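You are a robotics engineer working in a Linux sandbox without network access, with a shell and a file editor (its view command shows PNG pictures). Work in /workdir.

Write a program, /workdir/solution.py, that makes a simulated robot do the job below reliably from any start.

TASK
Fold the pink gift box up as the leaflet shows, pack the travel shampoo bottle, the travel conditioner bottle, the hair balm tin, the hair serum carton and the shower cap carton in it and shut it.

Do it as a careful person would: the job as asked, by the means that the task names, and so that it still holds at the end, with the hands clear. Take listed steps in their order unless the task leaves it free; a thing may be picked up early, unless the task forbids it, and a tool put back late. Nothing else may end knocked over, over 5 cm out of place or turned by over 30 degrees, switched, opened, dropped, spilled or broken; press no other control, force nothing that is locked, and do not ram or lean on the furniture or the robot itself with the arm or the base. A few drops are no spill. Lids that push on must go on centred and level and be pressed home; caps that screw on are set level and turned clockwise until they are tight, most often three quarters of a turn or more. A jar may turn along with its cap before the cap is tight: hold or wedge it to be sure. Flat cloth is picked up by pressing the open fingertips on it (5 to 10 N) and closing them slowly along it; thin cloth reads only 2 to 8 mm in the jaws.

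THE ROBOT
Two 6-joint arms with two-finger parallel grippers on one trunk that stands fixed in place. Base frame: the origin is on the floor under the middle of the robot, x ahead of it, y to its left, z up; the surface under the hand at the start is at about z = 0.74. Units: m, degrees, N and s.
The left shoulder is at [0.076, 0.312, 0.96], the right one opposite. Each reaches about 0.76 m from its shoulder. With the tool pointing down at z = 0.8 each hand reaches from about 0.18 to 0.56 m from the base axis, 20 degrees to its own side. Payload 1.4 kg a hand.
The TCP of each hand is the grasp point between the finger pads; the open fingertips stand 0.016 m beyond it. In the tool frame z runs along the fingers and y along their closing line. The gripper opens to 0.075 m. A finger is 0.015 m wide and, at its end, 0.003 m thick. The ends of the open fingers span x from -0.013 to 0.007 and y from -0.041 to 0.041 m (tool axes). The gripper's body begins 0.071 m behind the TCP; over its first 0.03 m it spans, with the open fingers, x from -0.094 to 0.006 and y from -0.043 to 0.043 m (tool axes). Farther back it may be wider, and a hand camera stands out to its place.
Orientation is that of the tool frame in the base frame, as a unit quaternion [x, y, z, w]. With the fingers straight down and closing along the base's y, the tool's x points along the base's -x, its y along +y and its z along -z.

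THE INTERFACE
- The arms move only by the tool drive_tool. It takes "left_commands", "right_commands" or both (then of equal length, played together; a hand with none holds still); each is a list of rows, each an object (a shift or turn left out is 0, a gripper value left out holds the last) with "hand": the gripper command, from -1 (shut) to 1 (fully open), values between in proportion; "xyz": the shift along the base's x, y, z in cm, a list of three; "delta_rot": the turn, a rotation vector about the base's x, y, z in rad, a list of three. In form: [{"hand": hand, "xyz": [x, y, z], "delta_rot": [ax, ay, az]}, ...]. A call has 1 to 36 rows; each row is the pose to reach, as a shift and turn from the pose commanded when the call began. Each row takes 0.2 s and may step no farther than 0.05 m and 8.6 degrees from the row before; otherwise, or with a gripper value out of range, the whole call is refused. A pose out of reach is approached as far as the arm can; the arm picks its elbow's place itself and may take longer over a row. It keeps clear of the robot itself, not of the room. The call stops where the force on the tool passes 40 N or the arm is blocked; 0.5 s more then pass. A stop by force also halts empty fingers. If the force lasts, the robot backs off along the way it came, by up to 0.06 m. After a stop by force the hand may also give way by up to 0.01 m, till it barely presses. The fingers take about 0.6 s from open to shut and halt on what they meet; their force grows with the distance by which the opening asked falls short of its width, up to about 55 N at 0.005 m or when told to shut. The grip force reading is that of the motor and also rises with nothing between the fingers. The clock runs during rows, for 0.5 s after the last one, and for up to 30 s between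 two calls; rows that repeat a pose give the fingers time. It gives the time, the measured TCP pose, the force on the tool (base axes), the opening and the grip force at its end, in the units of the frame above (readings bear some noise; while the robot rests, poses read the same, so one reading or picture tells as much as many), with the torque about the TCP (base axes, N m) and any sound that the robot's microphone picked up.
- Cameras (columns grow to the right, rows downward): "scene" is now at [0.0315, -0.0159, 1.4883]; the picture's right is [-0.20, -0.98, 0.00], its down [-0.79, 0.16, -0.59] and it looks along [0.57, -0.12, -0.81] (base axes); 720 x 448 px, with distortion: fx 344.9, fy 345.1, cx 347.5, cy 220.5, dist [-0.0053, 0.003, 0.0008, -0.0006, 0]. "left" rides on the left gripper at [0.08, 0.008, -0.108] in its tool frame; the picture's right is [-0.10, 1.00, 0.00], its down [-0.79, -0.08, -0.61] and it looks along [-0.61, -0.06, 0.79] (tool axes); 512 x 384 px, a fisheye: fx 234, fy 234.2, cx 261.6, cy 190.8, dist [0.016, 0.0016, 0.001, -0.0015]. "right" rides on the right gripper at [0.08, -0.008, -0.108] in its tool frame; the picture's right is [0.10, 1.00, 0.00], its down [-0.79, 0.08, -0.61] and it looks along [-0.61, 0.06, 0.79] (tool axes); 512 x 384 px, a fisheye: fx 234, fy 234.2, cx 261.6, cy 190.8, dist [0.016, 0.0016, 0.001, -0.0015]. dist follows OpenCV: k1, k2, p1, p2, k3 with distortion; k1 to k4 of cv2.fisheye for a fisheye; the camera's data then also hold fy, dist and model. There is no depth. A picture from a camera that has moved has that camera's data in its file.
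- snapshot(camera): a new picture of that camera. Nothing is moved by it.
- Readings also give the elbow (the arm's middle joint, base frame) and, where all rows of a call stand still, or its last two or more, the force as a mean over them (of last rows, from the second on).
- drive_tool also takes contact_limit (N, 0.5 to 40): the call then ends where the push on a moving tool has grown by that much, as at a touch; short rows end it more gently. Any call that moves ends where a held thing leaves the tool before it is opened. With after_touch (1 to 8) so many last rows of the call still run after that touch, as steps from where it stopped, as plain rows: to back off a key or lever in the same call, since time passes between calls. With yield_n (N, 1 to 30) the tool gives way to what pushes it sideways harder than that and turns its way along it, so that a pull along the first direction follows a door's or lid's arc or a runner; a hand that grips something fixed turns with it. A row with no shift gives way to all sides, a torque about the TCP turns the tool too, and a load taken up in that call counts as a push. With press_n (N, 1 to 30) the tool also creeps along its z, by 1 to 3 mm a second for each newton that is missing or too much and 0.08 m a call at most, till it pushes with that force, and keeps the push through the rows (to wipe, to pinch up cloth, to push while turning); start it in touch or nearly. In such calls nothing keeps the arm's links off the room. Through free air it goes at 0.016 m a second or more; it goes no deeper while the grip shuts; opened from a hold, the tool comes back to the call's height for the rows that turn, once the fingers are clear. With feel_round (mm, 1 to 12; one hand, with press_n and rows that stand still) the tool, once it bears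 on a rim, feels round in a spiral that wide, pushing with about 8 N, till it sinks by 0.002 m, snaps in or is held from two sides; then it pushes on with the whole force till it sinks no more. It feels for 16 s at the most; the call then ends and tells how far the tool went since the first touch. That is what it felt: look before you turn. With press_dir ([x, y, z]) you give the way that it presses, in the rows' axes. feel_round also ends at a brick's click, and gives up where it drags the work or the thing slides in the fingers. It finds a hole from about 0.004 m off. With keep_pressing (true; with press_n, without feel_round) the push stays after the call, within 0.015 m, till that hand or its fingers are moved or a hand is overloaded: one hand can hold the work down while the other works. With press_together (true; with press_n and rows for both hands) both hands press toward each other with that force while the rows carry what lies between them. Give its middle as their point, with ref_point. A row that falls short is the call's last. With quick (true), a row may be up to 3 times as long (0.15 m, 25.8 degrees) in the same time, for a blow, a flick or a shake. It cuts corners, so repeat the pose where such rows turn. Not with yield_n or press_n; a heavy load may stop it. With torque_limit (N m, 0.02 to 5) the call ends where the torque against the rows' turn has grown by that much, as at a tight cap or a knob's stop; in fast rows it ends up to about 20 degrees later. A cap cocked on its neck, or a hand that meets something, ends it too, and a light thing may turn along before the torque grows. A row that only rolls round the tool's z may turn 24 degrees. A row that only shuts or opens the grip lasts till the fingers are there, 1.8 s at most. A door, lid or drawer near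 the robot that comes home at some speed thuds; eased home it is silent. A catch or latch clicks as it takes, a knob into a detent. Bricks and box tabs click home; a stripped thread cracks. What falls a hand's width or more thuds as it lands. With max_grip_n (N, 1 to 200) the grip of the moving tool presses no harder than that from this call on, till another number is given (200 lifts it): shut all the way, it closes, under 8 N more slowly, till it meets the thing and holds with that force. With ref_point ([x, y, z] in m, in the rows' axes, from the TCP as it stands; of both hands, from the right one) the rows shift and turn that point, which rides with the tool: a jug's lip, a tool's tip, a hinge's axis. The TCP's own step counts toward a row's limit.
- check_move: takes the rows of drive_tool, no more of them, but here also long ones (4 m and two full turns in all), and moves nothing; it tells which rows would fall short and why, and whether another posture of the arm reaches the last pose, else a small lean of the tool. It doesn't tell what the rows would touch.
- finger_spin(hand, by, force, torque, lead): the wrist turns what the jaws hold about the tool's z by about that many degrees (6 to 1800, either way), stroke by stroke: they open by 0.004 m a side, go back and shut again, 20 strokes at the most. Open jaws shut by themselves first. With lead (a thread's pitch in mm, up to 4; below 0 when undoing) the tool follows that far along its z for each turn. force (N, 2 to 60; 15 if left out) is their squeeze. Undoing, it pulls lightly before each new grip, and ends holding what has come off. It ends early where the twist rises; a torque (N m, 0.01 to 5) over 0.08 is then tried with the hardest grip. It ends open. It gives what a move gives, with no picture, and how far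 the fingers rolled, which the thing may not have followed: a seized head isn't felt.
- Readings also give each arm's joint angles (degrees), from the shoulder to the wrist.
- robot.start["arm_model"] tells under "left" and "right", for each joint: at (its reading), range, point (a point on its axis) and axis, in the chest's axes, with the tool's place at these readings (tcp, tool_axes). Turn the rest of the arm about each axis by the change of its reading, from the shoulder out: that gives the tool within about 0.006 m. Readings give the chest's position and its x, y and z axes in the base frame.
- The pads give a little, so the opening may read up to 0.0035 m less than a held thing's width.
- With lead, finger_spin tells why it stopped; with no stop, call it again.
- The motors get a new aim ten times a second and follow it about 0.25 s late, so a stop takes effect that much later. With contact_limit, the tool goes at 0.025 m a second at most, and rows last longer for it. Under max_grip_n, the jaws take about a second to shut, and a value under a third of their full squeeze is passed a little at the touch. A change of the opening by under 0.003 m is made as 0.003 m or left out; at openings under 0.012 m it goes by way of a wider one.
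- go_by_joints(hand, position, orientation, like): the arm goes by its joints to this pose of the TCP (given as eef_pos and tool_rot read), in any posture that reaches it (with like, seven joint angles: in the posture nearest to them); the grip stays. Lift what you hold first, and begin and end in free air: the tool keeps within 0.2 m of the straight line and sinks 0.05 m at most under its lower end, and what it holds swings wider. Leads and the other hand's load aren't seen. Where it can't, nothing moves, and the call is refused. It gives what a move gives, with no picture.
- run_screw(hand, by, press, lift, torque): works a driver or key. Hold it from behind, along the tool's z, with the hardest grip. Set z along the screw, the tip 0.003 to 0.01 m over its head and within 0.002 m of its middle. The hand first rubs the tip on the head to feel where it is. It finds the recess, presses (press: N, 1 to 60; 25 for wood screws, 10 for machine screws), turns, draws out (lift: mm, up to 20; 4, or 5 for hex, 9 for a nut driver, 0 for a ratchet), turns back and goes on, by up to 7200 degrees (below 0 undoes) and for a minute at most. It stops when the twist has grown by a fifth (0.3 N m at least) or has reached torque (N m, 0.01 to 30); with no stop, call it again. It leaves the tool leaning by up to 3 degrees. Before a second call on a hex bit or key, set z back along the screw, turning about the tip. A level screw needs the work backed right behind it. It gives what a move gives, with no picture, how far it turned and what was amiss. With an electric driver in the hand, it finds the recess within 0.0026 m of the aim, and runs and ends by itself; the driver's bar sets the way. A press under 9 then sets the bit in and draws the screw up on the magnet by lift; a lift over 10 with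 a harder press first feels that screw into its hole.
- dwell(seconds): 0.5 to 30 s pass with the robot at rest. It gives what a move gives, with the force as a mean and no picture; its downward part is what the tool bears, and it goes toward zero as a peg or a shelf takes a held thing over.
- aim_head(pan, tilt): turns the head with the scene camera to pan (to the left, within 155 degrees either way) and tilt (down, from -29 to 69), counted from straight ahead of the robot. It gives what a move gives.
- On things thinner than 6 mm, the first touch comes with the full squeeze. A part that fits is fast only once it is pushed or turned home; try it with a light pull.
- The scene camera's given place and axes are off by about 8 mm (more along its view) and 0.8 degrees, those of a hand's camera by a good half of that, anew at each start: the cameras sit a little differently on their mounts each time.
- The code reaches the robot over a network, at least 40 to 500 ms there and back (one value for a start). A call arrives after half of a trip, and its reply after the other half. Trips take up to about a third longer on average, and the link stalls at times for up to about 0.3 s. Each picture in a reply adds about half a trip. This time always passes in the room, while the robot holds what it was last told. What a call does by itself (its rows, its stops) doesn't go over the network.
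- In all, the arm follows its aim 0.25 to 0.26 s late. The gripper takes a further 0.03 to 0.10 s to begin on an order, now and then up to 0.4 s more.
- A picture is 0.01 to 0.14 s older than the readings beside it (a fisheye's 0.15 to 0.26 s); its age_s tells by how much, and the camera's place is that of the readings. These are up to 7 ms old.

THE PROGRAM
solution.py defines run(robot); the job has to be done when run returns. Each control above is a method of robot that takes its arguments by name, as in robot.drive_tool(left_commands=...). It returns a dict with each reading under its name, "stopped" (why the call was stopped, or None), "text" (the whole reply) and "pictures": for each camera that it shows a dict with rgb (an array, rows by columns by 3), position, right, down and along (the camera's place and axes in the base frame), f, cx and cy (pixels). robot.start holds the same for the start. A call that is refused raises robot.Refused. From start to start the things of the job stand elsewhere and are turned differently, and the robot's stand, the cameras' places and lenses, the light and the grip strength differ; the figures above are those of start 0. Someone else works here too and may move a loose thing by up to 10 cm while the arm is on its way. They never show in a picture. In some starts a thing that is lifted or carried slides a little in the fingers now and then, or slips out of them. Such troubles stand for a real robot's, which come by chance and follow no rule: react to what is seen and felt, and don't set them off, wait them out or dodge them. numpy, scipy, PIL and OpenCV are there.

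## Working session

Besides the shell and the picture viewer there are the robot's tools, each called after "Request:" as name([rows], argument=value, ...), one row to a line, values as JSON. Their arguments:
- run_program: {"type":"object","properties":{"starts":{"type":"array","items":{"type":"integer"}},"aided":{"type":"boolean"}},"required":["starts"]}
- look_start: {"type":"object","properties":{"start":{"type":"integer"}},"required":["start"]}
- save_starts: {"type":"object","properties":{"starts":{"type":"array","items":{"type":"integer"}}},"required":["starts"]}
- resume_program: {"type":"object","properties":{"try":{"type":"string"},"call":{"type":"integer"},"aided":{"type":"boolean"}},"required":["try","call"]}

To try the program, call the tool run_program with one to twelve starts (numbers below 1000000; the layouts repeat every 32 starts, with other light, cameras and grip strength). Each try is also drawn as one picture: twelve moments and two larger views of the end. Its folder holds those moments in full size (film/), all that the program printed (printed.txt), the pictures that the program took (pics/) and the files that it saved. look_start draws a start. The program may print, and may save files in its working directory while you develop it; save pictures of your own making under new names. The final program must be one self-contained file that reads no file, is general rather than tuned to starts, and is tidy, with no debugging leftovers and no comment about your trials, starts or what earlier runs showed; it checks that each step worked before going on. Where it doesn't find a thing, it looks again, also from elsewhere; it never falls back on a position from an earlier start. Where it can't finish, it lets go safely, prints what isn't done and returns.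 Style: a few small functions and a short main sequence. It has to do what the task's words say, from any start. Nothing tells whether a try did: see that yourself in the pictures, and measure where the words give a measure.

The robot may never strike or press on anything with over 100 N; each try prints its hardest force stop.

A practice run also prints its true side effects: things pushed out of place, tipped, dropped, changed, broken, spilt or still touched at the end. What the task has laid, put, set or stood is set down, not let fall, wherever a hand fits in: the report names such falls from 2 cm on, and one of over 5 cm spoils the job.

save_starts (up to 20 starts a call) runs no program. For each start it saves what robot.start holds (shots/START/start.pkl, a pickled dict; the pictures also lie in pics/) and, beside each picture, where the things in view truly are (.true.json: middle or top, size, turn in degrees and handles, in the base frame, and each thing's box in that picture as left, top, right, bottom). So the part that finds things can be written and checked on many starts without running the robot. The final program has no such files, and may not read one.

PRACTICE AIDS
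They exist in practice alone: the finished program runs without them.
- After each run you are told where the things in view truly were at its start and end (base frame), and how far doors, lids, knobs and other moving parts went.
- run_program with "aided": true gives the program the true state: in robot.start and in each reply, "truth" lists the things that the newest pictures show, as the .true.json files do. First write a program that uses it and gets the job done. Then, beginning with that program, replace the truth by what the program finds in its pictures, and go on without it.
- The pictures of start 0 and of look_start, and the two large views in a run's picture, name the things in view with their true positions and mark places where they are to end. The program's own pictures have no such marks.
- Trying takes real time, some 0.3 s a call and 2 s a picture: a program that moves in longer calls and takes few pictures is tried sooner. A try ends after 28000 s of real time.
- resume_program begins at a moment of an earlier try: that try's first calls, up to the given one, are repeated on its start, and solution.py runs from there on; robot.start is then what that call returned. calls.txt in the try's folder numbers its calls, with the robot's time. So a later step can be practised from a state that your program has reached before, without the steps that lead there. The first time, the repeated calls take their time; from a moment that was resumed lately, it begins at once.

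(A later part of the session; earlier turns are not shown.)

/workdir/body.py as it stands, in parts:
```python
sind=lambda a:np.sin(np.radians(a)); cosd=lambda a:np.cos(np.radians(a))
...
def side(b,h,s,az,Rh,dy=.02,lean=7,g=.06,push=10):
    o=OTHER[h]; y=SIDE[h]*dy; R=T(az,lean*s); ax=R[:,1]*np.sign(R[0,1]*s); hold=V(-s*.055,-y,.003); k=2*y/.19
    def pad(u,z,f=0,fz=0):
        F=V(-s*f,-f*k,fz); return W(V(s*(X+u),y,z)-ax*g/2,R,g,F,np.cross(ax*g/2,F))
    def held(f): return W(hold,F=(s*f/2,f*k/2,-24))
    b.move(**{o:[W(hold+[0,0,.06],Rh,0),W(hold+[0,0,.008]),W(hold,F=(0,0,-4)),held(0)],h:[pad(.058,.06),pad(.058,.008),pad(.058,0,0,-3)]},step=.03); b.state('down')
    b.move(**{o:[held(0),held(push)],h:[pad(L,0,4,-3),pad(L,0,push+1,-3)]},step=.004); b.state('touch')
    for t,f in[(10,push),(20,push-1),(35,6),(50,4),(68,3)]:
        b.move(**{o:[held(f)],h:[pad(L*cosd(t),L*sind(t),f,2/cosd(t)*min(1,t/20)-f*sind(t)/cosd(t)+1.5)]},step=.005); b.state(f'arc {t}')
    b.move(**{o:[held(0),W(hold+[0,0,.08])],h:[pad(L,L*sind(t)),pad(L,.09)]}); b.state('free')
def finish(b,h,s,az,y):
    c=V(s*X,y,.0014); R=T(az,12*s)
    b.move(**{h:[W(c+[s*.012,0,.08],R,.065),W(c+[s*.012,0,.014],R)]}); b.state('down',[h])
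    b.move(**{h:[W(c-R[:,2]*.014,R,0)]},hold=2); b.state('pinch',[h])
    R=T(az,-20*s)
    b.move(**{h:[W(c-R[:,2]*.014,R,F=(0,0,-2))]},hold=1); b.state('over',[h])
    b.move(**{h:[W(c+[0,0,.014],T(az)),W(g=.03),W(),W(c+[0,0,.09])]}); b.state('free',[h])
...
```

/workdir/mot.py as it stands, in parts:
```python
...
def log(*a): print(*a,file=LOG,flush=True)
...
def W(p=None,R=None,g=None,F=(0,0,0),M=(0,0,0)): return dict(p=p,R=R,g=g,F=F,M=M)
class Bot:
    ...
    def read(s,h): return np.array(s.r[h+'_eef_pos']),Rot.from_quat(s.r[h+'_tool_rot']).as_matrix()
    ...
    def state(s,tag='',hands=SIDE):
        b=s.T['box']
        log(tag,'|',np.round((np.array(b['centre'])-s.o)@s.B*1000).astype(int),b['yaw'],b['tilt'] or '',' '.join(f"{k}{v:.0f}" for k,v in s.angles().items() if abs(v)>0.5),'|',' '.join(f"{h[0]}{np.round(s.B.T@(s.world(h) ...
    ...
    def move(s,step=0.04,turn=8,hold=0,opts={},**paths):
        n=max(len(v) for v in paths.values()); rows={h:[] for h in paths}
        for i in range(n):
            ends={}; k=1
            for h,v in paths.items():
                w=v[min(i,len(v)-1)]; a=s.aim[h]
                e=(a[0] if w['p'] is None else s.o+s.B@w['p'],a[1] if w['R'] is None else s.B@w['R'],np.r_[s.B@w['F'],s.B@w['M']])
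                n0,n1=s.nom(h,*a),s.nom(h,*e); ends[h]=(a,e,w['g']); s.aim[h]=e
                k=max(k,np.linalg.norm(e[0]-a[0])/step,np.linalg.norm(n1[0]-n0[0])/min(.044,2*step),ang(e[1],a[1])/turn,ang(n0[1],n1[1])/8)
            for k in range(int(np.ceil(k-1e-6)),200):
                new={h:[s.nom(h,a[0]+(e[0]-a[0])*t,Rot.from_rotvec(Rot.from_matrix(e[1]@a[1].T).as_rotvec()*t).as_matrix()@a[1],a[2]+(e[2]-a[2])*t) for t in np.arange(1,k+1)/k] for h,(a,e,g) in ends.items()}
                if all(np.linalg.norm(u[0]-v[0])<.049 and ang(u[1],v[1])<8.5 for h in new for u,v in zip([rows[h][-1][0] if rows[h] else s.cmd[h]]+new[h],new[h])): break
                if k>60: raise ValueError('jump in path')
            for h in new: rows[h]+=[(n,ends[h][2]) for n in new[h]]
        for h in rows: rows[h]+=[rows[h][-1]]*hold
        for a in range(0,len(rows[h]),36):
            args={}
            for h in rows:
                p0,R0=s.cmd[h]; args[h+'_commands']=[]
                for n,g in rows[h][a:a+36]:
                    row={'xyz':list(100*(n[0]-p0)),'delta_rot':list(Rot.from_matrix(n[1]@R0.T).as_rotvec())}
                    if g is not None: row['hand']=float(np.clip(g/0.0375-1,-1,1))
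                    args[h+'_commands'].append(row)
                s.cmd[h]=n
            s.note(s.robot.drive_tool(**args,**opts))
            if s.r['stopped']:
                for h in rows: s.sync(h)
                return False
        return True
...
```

```bash
cd /workdir; ./show
```

```text
down | [0 0 1] 176.0 | l[ 1 1 -1] a0 F[-1 1 -3] o60 r[ 3 -6 -4] a2 F[ 1 0 -23] o0 
touch | [0 0 1] 176.0 | l[ 6 -1 1] a2 F[10 -2 -2] o61 r[-2 -4 -4] a2 F[ -3 2 -23] o0 
arc 10 | [0 0 1] 176.0 RS3 | l[ 5 -1 -5] a1 F[10 -4 1] o61 r[-2 -4 -4] a2 F[ -5 1 -23] o0 
arc 20 | [0 0 1] 176.0 RS10 | l[ 3 -1 -7] a1 F[7 0 2] o61 r[-1 -5 -4] a2 F[ -5 0 -23] o0 
arc 35 | [0 0 1] 176.0 | l[ 37 -15 8] a8 F[-1 1 0] o60 r[ 0 -5 -4] a1 F[ -3 0 -24] o0 
arc 50 | [0 0 1] 176.0 | l[ 26 -11 6] a6 F[0 0 0] o60 r[ 1 -5 -3] a1 F[ -3 1 -23] o0 
arc 68 | [0 0 1] 176.0 | l[19 -8 5] a5 F[ 0 -1 0] o60 r[ 2 -5 -4] a1 F[ -2 0 -23] o0 
free | [-1 -1 1] 175.0 | l[ 1 2 -3] a0 F[0 0 1] o60 r[ 2 -2 0] a0 F[0 0 2] o0 
down | [0 0 1] 175.0 | l[-1 9 -3] a2 F[ 1 0 -22] o0 r[-2 -3 0] a1 F[ 0 1 -2] o60 
touch | [0 0 1] 175.0 | l[ 2 9 -2] a2 F[ 4 -2 -25] o0 r[-7 -1 0] a2 F[-6 3 -3] o61 
arc 10 | [0 0 1] 175.0 LS2 | l[ 2 9 -2] a2 F[ 4 -2 -25] o0 r[-5 -1 -6] a1 F[-9 2 1] o61 
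arc 20 | [0 0 1] 175.0 LS9 | l[ 1 9 -2] a2 F[ 3 -2 -24] o0 r[-3 -1 -8] a1 F[-8 1 3] o61 
arc 35 | [0 0 1] 175.0 | l[ 1 10 -3] a2 F[ 3 -2 -25] o0 r[-33 0 -8] a7 F[-2 0 1] o60 
arc 50 | [0 0 1] 175.0 | l[ 0 9 -3] a2 F[ 2 -1 -25] o0 r[-20 1 -6] a4 F[-2 0 1] o60 
arc 68 | [0 0 1] 175.0 | l[-2 10 -4] a3 F[ 0 -1 -25] o0 r[-12 0 -7] a3 F[-1 0 0] o60 
free | [-5 5 1] 176.0 | l[-8 4 -1] a1 F[-2 1 0] o0 r[11 0 -6] a2 F[1 1 0] o60 
down | [0 0 1] 176.0 | r[13 1 2] a3 F[ 0 1 -1] o66 
pinch | [0 0 1] 176.0 | r[11 -1 -4] a3 F[-2 -1 1] o0 
over | [0 0 1] 176.0 | r[ 5 -5 -11] a1 F[-1 0 0] o0 
free | [0 0 1] 176.0 | r[13 -1 -5] a3 F[2 0 0] o30 
down | [0 0 1] 176.0 | r[11 1 1] a3 F[1 2 0] o65 
pinch | [0 0 1] 176.0 | r[10 -1 -1] a3 F[0 2 0] o0 
over | [0 0 1] 176.0 | r[14 1 -5] a2 F[ 1 1 -1] o0 
free | [0 0 1] 176.0 | r[11 -1 -3] a3 F[0 0 0] o30 

3 pics
```

```bash
cd /workdir; python3 - <<'E'
s=open('body.py').read()
a=s.index("    for t,f in[(10,push)"); z=s.index("def finish")
s=s[:a]+'''    log(b.r['text'])
    arc=[(20,9),(42,7),(60,4),(70,2)]
    b.move(**{o:[held(f*cosd(t)) for t,f in arc],h:[pad(L*cosd(t),L*sind(t),f*cosd(t)+2*sind(t),2*cosd(t)-f*sind(t)+2.5) for t,f in arc]}); b.state('arc')
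    b.move(**{o:[held(0),W(hold+[0,0,.08])],h:[pad(L*.7,L),pad(L,.09)]}); b.state('free')
'''+s[z:]
s=s.replace("pad(L,0,push+1,-3)]},step=.004)","pad(L,0,push,-3)]},step=.006)")
open('body.py','w').write(s)
s=open('mot.py').read()
s=s.replace("""            if s.r['stopped']:
""","""            if 'short' in s.r['text'] or 'clear' in s.r['text']: log('TEXT',s.r['text'][:300])
            if s.r['stopped']:
""")
open('mot.py','w').write(s)
E
./mk;./dry .393 -.115 -4
```

```text
3 drive line [161, 152, 136] gap 69 fore/upper joint 28 platform 18
14 drive line [161, 157, 144] gap 258 body/cam joint 3 platform 103
time 44.8000000000001 calls 22
```

Request:
resume_program(try="018_start0", call=7, aided=true)

```text
start 0: the program ran to its end; ended at 58 s after 24 calls; force stops 0; side effects: none; picture: runs/028_start0/film.png
truly, at the start (base frame, m): pink gift box middle [0.461, -0.174, 0.741], turned 164.0 degrees; travel shampoo bottle middle [0.52, 0.21, 0.75], turned -56.0 degrees; pink gift box inside top [0.461, -0.176, 0.743], turned 164.0 degrees; travel conditioner bottle middle [0.324, 0.156, 0.75], turned 165.0 degrees; hair balm tin middle [0.475, 0.343, 0.75], turned 72.0 degrees; hair serum carton middle [0.641, 0.108, 0.75], turned 29.0 degrees; shower cap carton middle [0.51, 0.11, 0.749], turned -103.0 degrees; pink gift box right side middle [0.35, -0.141, 0.741], turned to 0.0 degrees (shut 90.0, open 0.0); pink gift box right front ear middle [0.381, -0.034, 0.741], turned to -0.0 degrees (shut 90.0, open 0.0); pink gift box right back ear middle [0.319, -0.248, 0.741], turned to 0.0 degrees (shut 90.0, open 0.0); pink gift box front wall middle [0.492, -0.067, 0.741], turned to -0.0 degrees (shut 90.0, open 0.0);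 pink gift box wall top middle [0.5, -0.04, 0.741], turned to -0.0 degrees (shut 90.0, open 0.0); pink gift box inner wall middle [0.508, -0.014, 0.741], turned to 0.0 degrees (shut 90.0, open 0.0); pink gift box back wall middle [0.43, -0.281, 0.741], turned to -0.0 degrees (shut 90.0, open 0.0); pink gift box right lid wing middle [0.298, -0.356, 0.741], turned to 0.0 degrees (shut 90.0, open 0.0); pink gift box left side middle [0.573, -0.207, 0.741], turned to 0.0 degrees (shut 90.0, open 0.0)
truly, at the end (base frame, m): pink gift box middle [0.388, -0.111, 0.741], turned 176.0 degrees; travel shampoo bottle middle [0.52, 0.21, 0.75], turned -56.0 degrees; pink gift box inside top [0.388, -0.113, 0.743], turned 176.0 degrees; travel conditioner bottle middle [0.324, 0.156, 0.75], turned 165.0 degrees; hair balm tin middle [0.475, 0.343, 0.75], turned 72.0 degrees; hair serum carton middle [0.641, 0.108, 0.75], turned 29.0 degrees; shower cap carton middle [0.51, 0.11, 0.749], turned -103.0 degrees; pink gift box right side middle [0.273, -0.102, 0.742], turned to 0.1 degrees (shut 90.0, open 0.0); pink gift box right back ear middle [0.264, -0.213, 0.742], turned to 0.0 degrees (shut 90.0, open 0.0); pink gift box back wall middle [0.38, -0.222, 0.742], turned to 0.0 degrees (shut 90.0, open 0.0); pink gift box right front ear middle [0.281, 0.01, 0.742], turned to 0.0 degrees (shut 90.0, open 0.0); pink gift box front wall middle [0.397, 0.0, 0.742], turned to 0.1 degrees (shut 90.0, open 0.0); pink gift box right lid wing middle [0.266, -0.323, 0.742], turned to 0.3 degrees (shut 90.0, open 0.0); pink gift box wall top middle [0.399, 0.027, 0.742], turned to -0.1 degrees (shut 90.0, open 0.0); pink gift box lid middle [0.372, -0.328, 0.742], turned to -0.0 degrees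 (shut 90.0, open 0.0); pink gift box left side middle [0.504, -0.12, 0.742], turned to 0.0 degrees (shut 90.0, open 0.0)
truly, parts that move: pink gift box right side turns from 90 (shut) to 0 (open) degrees: 0 at the start, 0 to 0.1 on the way, 0.1 at the end; pink gift box right front ear turns from 90 (shut) to 0 (open) degrees: -0 at the start, -0 to -0 on the way, 0 at the end; pink gift box right back ear turns from 90 (shut) to 0 (open) degrees: 0 at the start, 0 to 0 on the way, 0 at the end; pink gift box front wall turns from 90 (shut) to 0 (open) degrees: -0 at the start, -0 to 0.2 on the way, 0.1 at the end; pink gift box wall top turns from 90 (shut) to 0 (open) degrees: -0 at the start, -0.1 to -0 on the way, -0.1 at the end; pink gift box inner wall turns from 90 (shut) to 0 (open) degrees: 0 at the start, 0 to 0.2 on the way, 0.2 at the end; pink gift box back wall turns from 90 (shut) to 0 (open) degrees: -0 at the start, -0.1 to 0.2 on the way, 0 at the end; pink gift box right lid wing turns from 90 (shut) to 0 (open) degrees: 0 at the start, 0 to 0.3 on the way, 0.3 at the end
```

```bash
cd /workdir; ./show | cut -c1-330
```

```text
down | [0 0 1] 176.0 | l[ 0 1 -1] a0 F[ 0 1 -3] o60 r[ 2 -5 -3] a2 F[ 1 -1 -23] o0 
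touch | [0 0 1] 176.0 | l[ 5 -2 1] a1 F[ 9 -2 -3] o61 r[-1 -5 -4] a2 F[ -3 1 -23] o0 
time: 20.8
left_eef_pos: [0.2853, -0.085, 0.7612]
left_tool_rot: [0.718, 0.694, 0.022, 0.044]
left_contact_force: [-8.6, 3.1, 3.2]
left_torque: [0.08, 0.25, -0.1]
left_opening: 0.0609
left_grasp_force: 4.8
left_joint angles: [63.8, 55.8, 0.0, 73.0, 47.2, 94.0, -28.2]
left_elbow: [0.165, 0.0861, 1.109]
right_eef_pos: [0.4477, -0.1516, 0.7535]
right_tool_rot: [-0.194, 0.934, 0.3, -0.024]
right_contact_force: [3.4, -0.8, 23.1]
right_torque: [0.11, 0.03, 0.02]
right_opening: 0.0
right_grasp_force: 39.3
right_joint angles: [9.1, 60.0, 0.0, 73.6, 51.5, 55.2, -15.9]
right_elbow: [0.305, -0.2611, 1.092]
left joints allow a turn about the tool's z of: [90.0, -150.0]
right joints allow a turn about the tool's z of: [140.0, -100.0]
chest position: [-0.0002, 0.0, 0.9598]
chest axes: [[1.0, 0.0, 0.0005], [0.0, 1.0, -0.0002], [-0.0005, 0.0002, 1.0]]
head pan, tilt: [-10.1, 54.9]
arc | [0 0 1] 176.0 | l[18 -7 8] a4 F[-2 2 0] o60 r[ 2 -5 -4] a2 F[ -1 0 -24] o0 
free | [-1 -1 1] 175.0 | l[ 0 1 -4] a0 F[-2 3 0] o60 r[ 0 -1 1] a0 F[1 1 0] o0 
down | [0 0 1] 175.0 | l[-1 8 -3] a2 F[ 0 -2 -24] o0 r[-2 -4 0] a1 F[ 0 1 -1] o60 
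TEXT time: 33.5
left_eef_pos: [0.3435, -0.0736, 0.7593]
left_tool_rot: [0.424, 0.867, -0.247, 0.082]
left_contact_force: [-5.1, 2.6, 23.3]
left_torque: [-0.03, 0.12, 0.0]
left_opening: 0.0
left_grasp_force: 41.0
left_joint angles: [44.9, 49.9, 0.0, 88.1, 22.6, 66.4, -3.1]
left_elbow: [0.2171, 0.1431, 1.1
touch | [0 0 1] 175.0 | l[ 4 9 -2] a2 F[ 5 -2 -23] o0 r[-6 -1 1] a2 F[-10 2 -2] o61 
time: 33.5
left_eef_pos: [0.3435, -0.0736, 0.7593]
left_tool_rot: [0.424, 0.867, -0.247, 0.082]
left_contact_force: [-5.1, 2.6, 23.3]
left_torque: [-0.03, 0.12, 0.0]
left_opening: 0.0
left_grasp_force: 41.0
left_joint angles: [44.9, 49.9, 0.0, 88.1, 22.6, 66.4, -3.1]
left_elbow: [0.2171, 0.1431, 1.13]
right_eef_pos: [0.4966, -0.1479, 0.7607]
right_tool_rot: [0.734, 0.673, -0.063, -0.063]
right_contact_force: [9.7, -2.5, 1.9]
right_torque: [0.0, -0.28, -0.04]
right_opening: 0.061
right_grasp_force: 2.8
right_joint angles: [13.0, 61.2, 0.0, 63.4, 65.3, 87.3, 107.7]
right_elbow: [0.305, -0.2431, 1.087]
right hand out of reach, approached as far as the arm can: row 8 (row 8: the arm would meet the other arm; short by 0.008 m and 2.0 degrees)
left joints allow a turn about the tool's z of: [110.0, 0.0]
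right joints allow a turn about the tool's z of: [10.0, 0.0]
chest position: [0.0, -0.0001, 0.9598]
chest axes: [[1.0, 0.0, 0.0003], [0.0, 1.0, 0.0], [-0.0003, 0.0, 1.0]]
head pan, tilt: [-10.1, 54.9]
arc | [0 0 1] 175.0 | l[-2 9 -4] a2 F[ -3 -1 -23] o0 r[-9 1 0] a2 F[-1 -1 1] o60 
free | [-3 5 1] 176.0 | l[ 2 0 -2] a0 F[-1 1 1] o0 r[8 1 1] a2 F[1 1 0] o60 
down | [0 0 1] 176.0 | r[10 0 1] a2 F[0 0 0] o66 
pinch | [0 0 1] 176.0 | r[ 7 -2 -6] a1 F[-1 0 0] o0 
over | [-1 0 1] 176.0 | r[ 1 -6 -10] a1 F[ 0 0 -1] o0 
free | [-1 0 1] 176.0 | r[ 7 -2 -4] a2 F[0 0 0] o30 
down | [0 0 1] 176.0 | r[10 -1 -1] a2 F[ 0 0 -1] o65 
pinch | [0 0 1] 176.0 | r[ 8 -3 -2] a2 F[1 0 1] o0 
over | [0 0 1] 176.0 | r[10 1 -5] a1 F[ 0 -1 0] o0 
free | [0 0 1] 176.0 | r[ 6 -2 -2] a2 F[1 0 1] o30 

3 pics
```

```bash
cd /workdir && ls
```

```text
__pycache__
body.py
cal0.py
caldata.py
calib.py
calib2.py
cam.py
dry
drymod.py
fing.py
fing2.py
kin.py
log.txt
mk
mot.py
parts.py
pics
reach.py
runs
search.py
sheet.py
shots
show
solution.py
start0
tab.py
tmp
```

```bash
cd /workdir && cat kin.py mot.py caldata.py mk show dry
```

```text
import numpy as np
from scipy.spatial.transform import Rotation as Rot
SIDE={'left':1,'right':-1}
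LIM=np.array([[-148,173],[-88,118],[14,175],[-88,88],[2,178],[-118,118]],float)
def Rx(a):
    c,s=np.cos(np.radians(a)),np.sin(np.radians(a)); return np.array([[1,0,0],[0,c,-s],[0,s,c]])
def Ry(a):
    c,s=np.cos(np.radians(a)),np.sin(np.radians(a)); return np.array([[c,0,s],[0,1,0],[-s,0,c]])
def Rz(a):
    c,s=np.cos(np.radians(a)),np.sin(np.radians(a)); return np.array([[c,-s,0],[s,c,0],[0,0,1]])
def Rv(v): return Rot.from_rotvec(v,degrees=True).as_matrix()
def fk(hand,q,links=False):
    s=SIDE[hand]; q=np.asarray(q,float)
    if len(q)==7: q=np.delete(q,2)
    H=Rz(-s*q[0])
    sh=np.array([0.06,0.3*s,0.96])+H[:,0]*0.02
    el=sh+H@Ry(q[1])[:,2]*0.264
    w=el+H@Ry(q[1]+q[2]-13.76)[:,2]*0.2523
    C=H@Ry(q[1]+q[2]+q[3]); p6=w+C[:,2]*0.074
    R=C@Rx(-s*(q[4]-90))@Rz(-s*q[5]); p=p6+R@[0.044,0,0.1662]
    return (p,R,[sh,el,w,p6]) if links else (p,R)
def ik(hand,p,R):
    s=SIDE[hand]; d=np.asarray(p)-R@[0.044,0,0.1662]-[0.06,0.3*s,0.96]
    h=np.degrees(np.arctan2(d[1],d[0])); M=Rz(-h)@R
    c,w,r=np.degrees([np.arctan2(M[0,2],M[2,2]),-np.arcsin(np.clip(M[1,2],-1,1)),np.arctan2(M[1,0],M[1,1])]); c%=360
    x=np.hypot(d[0],d[1])-0.02-0.074*np.sin(np.radians(c)); z=d[2]-0.074*np.cos(np.radians(c))
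    k=(x*x+z*z-0.264**2-0.2523**2)/(2*0.264*0.2523)
    if abs(k)>1: return None
    e=np.arccos(k); a=np.degrees(np.arctan2(x,z)-np.arctan2(0.2523*np.sin(e),0.264+0.2523*k)); b=np.degrees(e)+13.76
    return np.array([-s*h,a,b,c-a-b,90-s*w,-s*r])
def margin(hand,p,R):
    q=ik(hand,p,R)
    return -99 if q is None else float(np.min(np.minimum(q-LIM[:,0],LIM[:,1]-q)))
def tool(z,x):
    z=np.asarray(z,float); z=z/np.linalg.norm(z); x=np.asarray(x,float); x=x-z*(x@z); x/=np.linalg.norm(x)
    return np.stack([x,np.cross(z,x),z],1)
def skew(h,q,th):
    p,R,(sh,el,w,p6)=fk(h,q,True); H=Rz(-SIDE[h]*q[0]); g=p6+R[:,2]*0.08
    r=lambda a,b:(a-b)@H[:,0]
    t=np.array([0,(r(el,sh)*17+r(w,sh)*21+r(g,sh)*10)-9,r(w,el)*21+r(g,el)*10-4.7,r(g,w)*10,np.cross(g-p6,[0,0,-7])@(H@Ry(q[1]+q[2]+q[3]))[:,0]*-SIDE[h],0])
    return th[:6]+t*np.r_[0,th[12:16],0]
def true_pose(h,q,th):
    p,R=fk(h,q+skew(h,q,th)); o=np.array([.06,.3*SIDE[h],.96]); Q=Rv(th[6:9])
    return o+Q@(p-o)+th[9:12]/1000,Q@R
def nominal_q(h,p,R,th):
    o=np.array([.06,.3*SIDE[h],.96]); Q=Rv(th[6:9]); q=ik(h,o+Q.T@(p-o-th[9:12]/1000),Q.T@R)
    return None if q is None else q-skew(h,q-th[:6],th)
def jac(h,q):
    p,R=fk(h,q); p=p+R[:,2]*0.016; J=[]
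    for i in range(6):
        a,A=fk(h,q+np.eye(6)[i]*0.01); J.append(np.r_[a+A[:,2]*0.016-p,Rot.from_matrix(A@R.T).as_rotvec()]/np.radians(0.01))
    return np.array(J).T
TIP=np.array([0,0,0.016]); STIFF=np.array([80,80,80,10,10,10.]); TABLE=0.74
LOG=open('log.txt','w')
def log(*a): print(*a,file=LOG,flush=True)
np.set_printoptions(precision=4,suppress=True,linewidth=200)
SHORT={'right side':'RS','left side':'LS','right front ear':'RF','left front ear':'LF','right back ear':'RB','left back ear':'LB','front wall':'FW','wall top':'WT','inner wall':'IW','back wall':'BW','lid':'LID','right lid wing':'RW','left lid wing':'LW','lid flap':'FL'}
def T(az,lx=0,ly=0):
    "camera side toward az; top leaning toward +x by lx, +y by ly"
    return Rx(-ly)@Ry(lx)@tool([0,0,-1],[np.cos(np.radians(az)),np.sin(np.radians(az)),0])
def ang(A,B): return np.degrees(Rot.from_matrix(A@B.T).magnitude())
def W(p=None,R=None,g=None,F=(0,0,0),M=(0,0,0)): return dict(p=p,R=R,g=g,F=F,M=M)
class Bot:
    def __init__(s,robot,cal):
        s.th={h:np.array(cal[h]) for h in SIDE}; s.robot=robot; s.r=robot.start; s.T={}; s.note(s.r); s.aim={}; s.cmd={}
        s.o=np.zeros(3); s.B=np.eye(3)
        for h in SIDE: s.sync(h)
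    def sync(s,h):
        s.aim[h]=(*s.world(h),np.zeros(6)); s.cmd[h]=s.read(h)
    def note(s,r):
        s.r={**s.r,**r}
        for t in r.get('truth',[]): s.T[t['name'].replace('pink gift box','box').replace('box ','')]=t
        return r
    def read(s,h): return np.array(s.r[h+'_eef_pos']),Rot.from_quat(s.r[h+'_tool_rot']).as_matrix()
    def world(s,h):
        p,R=true_pose(h,ik(h,*s.read(h)),s.th[h]); return p+R@TIP,R
    def pose(s,h):
        p,R=s.world(h); return s.B.T@(p-s.o),s.B.T@R
    def nom(s,h,p,R,w=np.zeros(6)):
        q=nominal_q(h,np.asarray(p)-R@TIP,R,s.th[h])
        if q is not None and w.any(): q=q+np.degrees(jac(h,q).T@w/STIFF)
        if q is None or np.any(q<LIM[:,0]) or np.any(q>LIM[:,1]): raise ValueError(f'out of reach {h} {p} {q}')
        return fk(h,q)
    def angles(s):
        cur={t['name'].replace('pink gift box','box').replace('box ',''):t for t in s.r.get('truth',[])}
        return {v:cur[k]['now'] for k,v in SHORT.items() if k in cur}
    def state(s,tag='',hands=SIDE):
        b=s.T['box']
        log(tag,'|',np.round((np.array(b['centre'])-s.o)@s.B*1000).astype(int),b['yaw'],b['tilt'] or '',' '.join(f"{k}{v:.0f}" for k,v in s.angles().items() if abs(v)>0.5),'|',' '.join(f"{h[0]}{np.round(s.B.T@(s.world(h)[0]-s.aim[h][0])*1000).astype(int)} a{ang(s.world(h)[1],s.aim[h][1]):.0f} F{np.round(-s.B.T@s.r[h+'_contact_force']).astype(int)} o{s.r[h+'_opening']*1000:.0f}" for h in hands),s.r['stopped'] or '',[l for l in s.r['text'].split('\n') if 'sound' in l or 'heard' in l] or '')
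    def jump(s,h,p,R):
        p=s.o+s.B@p; R=s.B@R; n=s.nom(h,p,R); s.note(s.robot.go_by_joints(hand=h,position=list(n[0]),orientation=list(Rot.from_matrix(n[1]).as_quat()))); s.aim[h]=(p,R,np.zeros(6)); s.cmd[h]=n
    def snap(s,c): return s.note(s.robot.snapshot(camera=c))['pictures'][c]
    def move(s,step=0.04,turn=8,hold=0,opts={},**paths):
        n=max(len(v) for v in paths.values()); rows={h:[] for h in paths}
        for i in range(n):
            ends={}; k=1
            for h,v in paths.items():
                w=v[min(i,len(v)-1)]; a=s.aim[h]
                e=(a[0] if w['p'] is None else s.o+s.B@w['p'],a[1] if w['R'] is None else s.B@w['R'],np.r_[s.B@w['F'],s.B@w['M']])
                n0,n1=s.nom(h,*a),s.nom(h,*e); ends[h]=(a,e,w['g']); s.aim[h]=e
                k=max(k,np.linalg.norm(e[0]-a[0])/step,np.linalg.norm(n1[0]-n0[0])/min(.044,2*step),ang(e[1],a[1])/turn,ang(n0[1],n1[1])/8)
            for k in range(int(np.ceil(k-1e-6)),200):
                new={h:[s.nom(h,a[0]+(e[0]-a[0])*t,Rot.from_rotvec(Rot.from_matrix(e[1]@a[1].T).as_rotvec()*t).as_matrix()@a[1],a[2]+(e[2]-a[2])*t) for t in np.arange(1,k+1)/k] for h,(a,e,g) in ends.items()}
                if all(np.linalg.norm(u[0]-v[0])<.049 and ang(u[1],v[1])<8.5 for h in new for u,v in zip([rows[h][-1][0] if rows[h] else s.cmd[h]]+new[h],new[h])): break
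                if k>60: raise ValueError('jump in path')
            for h in new: rows[h]+=[(n,ends[h][2]) for n in new[h]]
        for h in rows: rows[h]+=[rows[h][-1]]*hold
        for a in range(0,len(rows[h]),36):
            args={}
            for h in rows:
                p0,R0=s.cmd[h]; args[h+'_commands']=[]
                for n,g in rows[h][a:a+36]:
                    row={'xyz':list(100*(n[0]-p0)),'delta_rot':list(Rot.from_matrix(n[1]@R0.T).as_rotvec())}
                    if g is not None: row['hand']=float(np.clip(g/0.0375-1,-1,1))
                    args[h+'_commands'].append(row)
                s.cmd[h]=n
            s.note(s.robot.drive_tool(**args,**opts))
            if 'short' in s.r['text'] or 'clear' in s.r['text']: log('TEXT',s.r['text'][:300])
            if s.r['stopped']:
                for h in rows: s.sync(h)
                return False
        return True
    def boxframe(s):
        b=s.T['box']; s.B=Rz(b['yaw']-180); s.o=np.array([*b['centre'][:2],TABLE])
        if 'right side' in s.T and 0: pass
V=lambda *a:np.array(a,float)
CAL={0: {'left': [0.551, 0.117, -0.234, -0.394, 2.419, -1.78, 0.143, -0.843, -0.001, -6.032, -4.552, -2.875, 0.03, 0.011, 0.691, 1.103], 'right': [0.214, -0.766, 0.464, -1.16, -0.41, 0.078, -0.334, -0.61, 0.001, -4.962, -1.098, -3.602, 0.071, -0.058, 0.692, 1.646]}, 3: {'left': [-0.363, 1.606, -0.678, 5.083, -0.867, -1.801, 0.221, -0.73, 0.001, 18.743, 3.52, -0.092, 0.026, -0.135, 0.927, -0.156], 'right': [-0.198, -0.611, -0.024, 5.434, -0.492, 0.586, 0.103, -2.201, -0.0, 11.766, -0.531, -17.821, 0.194, -0.428, 1.21, 1.181]}}
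#!/bin/sh
cat kin.py caldata.py mot.py body.py > solution.py
cat >> solution.py <<'X'
_run=run
def run(robot):
    try: _run(robot)
    except Exception as e:
        import traceback; print(repr(e),[f.lineno for f in traceback.extract_tb(e.__traceback__)])
X
python3 -m py_compile solution.py
#!/usr/bin/env python3
import sys,re,argparse
from sheet import *
p=argparse.ArgumentParser(); p.add_argument('-r'); p.add_argument('-c'); p.add_argument('-w',type=int,default=480); p.add_argument('-n',type=int,default=4); p.add_argument('-p',default=''); p.add_argument('-q',action='store_true'); p.add_argument('-s',default=':'); p.add_argument('-x')
a=p.parse_args(); run='runs/'+a.r if a.r else last()
if not a.q:
    t=open(run+'/log.txt').read()
    if a.x=='l': t=re.sub(r'l\[.*?o[\d.]+ ','',t)
    if a.x=='r': t=re.sub(r'r\[.*?o[\d.]+ ','',t)
    print(re.sub(r' +',' ',t))
f=eval(f'pics(run,a.p)[{a.s}]')
if f: sheet(f,cols=a.n,w=a.w,rot=True,crop=eval(a.c) if a.c else None); print(len(f),'pics')
#!/usr/bin/env python3
"""kinematic dry run of solution.py: ./dry x y yaw(mine)"""
import sys,os,numpy as np,runpy,traceback
from kin import *
def shape(h,p,R,g):
    q=ik(h,p,R); p,R,(sh,el,w,p6)=fk(h,q,True); t=lambda x,y,hh:p+R@[x,y,.016-hh]
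    caps=[(sh,el,.045,'upper'),(el,w,.04,'fore'),(w,p6,.04,'wrist'),(p6,t(-.044,0,.125),.035,'motor'),
      (t(-.075,-.035,.1),t(-.075,.035,.1),.02,'body'),(t(-.014,-.035,.1),t(-.014,.035,.1),.02,'body'),(t(-.044,-.035,.1),t(-.044,.035,.1),.02,'body'),(t(-.02,0,.14),t(.08,0,.13),.012,'stalk'),(t(.08,0,.124),t(.09,0,.135),.022,'cam')]
    for s in(1,-1): caps+=[(t(0,s*(g/2+.003),.003),t(-.006,s*(g/2+.01),.08),.006,'finger'),(t(0,s*(g/2+.003),.003),t(-.075,s*(g/2+.01),.08),.006,'finger')]
    P=np.concatenate([np.linspace(a,b,9) for a,b,r,n in caps]); return P,np.repeat([c[2] for c in caps],9),np.repeat([c[3] for c in caps],9),q
class Mock:
    class Refused(Exception): pass
    def __init__(s,x,y,yaw):
        s.p={'left':np.array([.244,.48,1.]),'right':np.array([.3,-.3,1.])}; s.R={h:tool([0,0,-1],[-1,0,0]) for h in SIDE}; s.g={h:.075 for h in SIDE}; s.t=0; s.n=0
        s.box=dict(name='pink gift box',centre=[x,y,.741],yaw=yaw+180,tilt=0); s.start=s.rd()
    def rd(s):
        r=dict(time=s.t,stopped=None,text='',truth=[s.box],pictures={c:None for c in('left','right','scene')})
        for h in SIDE: r.update({h+'_eef_pos':s.p[h].copy(),h+'_tool_rot':Rot.from_matrix(s.R[h]).as_quat(),h+'_opening':s.g[h],h+'_contact_force':[0,0,0.],h+'_torque':[0,0,0.],h+'_grasp_force':0})
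        return r
    def gap(s):
        a,b=[shape(h,s.p[h],s.R[h],s.g[h]) for h in SIDE]; D=np.linalg.norm(a[0][:,None]-b[0],axis=2)-a[1][:,None]-b[1]; i,j=np.unravel_index(D.argmin(),D.shape)
        plat=min(np.min((np.hypot(np.maximum(k[0][:,0]-.19,0),np.maximum(k[0][:,2]-.89,0))-k[1])[27:]) for k in(a,b))
        return D.min(),a[2][i]+'/'+b[2][j],min(np.min(np.minimum(k[3]-LIM[:,0],LIM[:,1]-k[3])) for k in(a,b)),plat
    def report(s,G,what):
        s.n+=1; g=min(G); m=min(x[2] for x in G); pl=min(x[3] for x in G)
        if g[0]<.03 or m<6 or pl<.02: print(s.n,what,'line',[f.lineno for f in traceback.extract_stack() if f.filename=='solution.py'][:-1],f'gap {g[0]*1000:.0f} {g[1]} joint {m:.0f} platform {pl*1000:.0f}')
    def drive_tool(s,**k):
        p0,R0=dict(s.p),dict(s.R); G=[]; hs=[h for h in SIDE if h+'_commands' in k]
        for i in range(len(k[hs[0]+'_commands'])):
            for h in hs:
                r=k[h+'_commands'][i]; s.p[h]=p0[h]+np.array(r['xyz'])/100; s.R[h]=Rot.from_rotvec(r['delta_rot']).as_matrix()@R0[h]
                if 'hand' in r: s.g[h]=(r['hand']+1)*.0375
            G.append(s.gap()); s.t+=.2
        s.t+=.6; s.report(G,'drive'); return s.rd()
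    def go_by_joints(s,hand,position,orientation,**k):
        s.p[hand]=np.array(position); s.R[hand]=Rot.from_quat(orientation).as_matrix(); s.t+=2; s.report([s.gap()],'jump'); return s.rd()
    def snapshot(s,camera): return s.rd()
    def aim_head(s,**k): return s.rd()
    def dwell(s,seconds): return s.rd()
if __name__=='__main__':
    m=Mock(*map(float,sys.argv[1:4])); runpy.run_path('solution.py')['run'](m); print('time',m.t,'calls',m.n)
```

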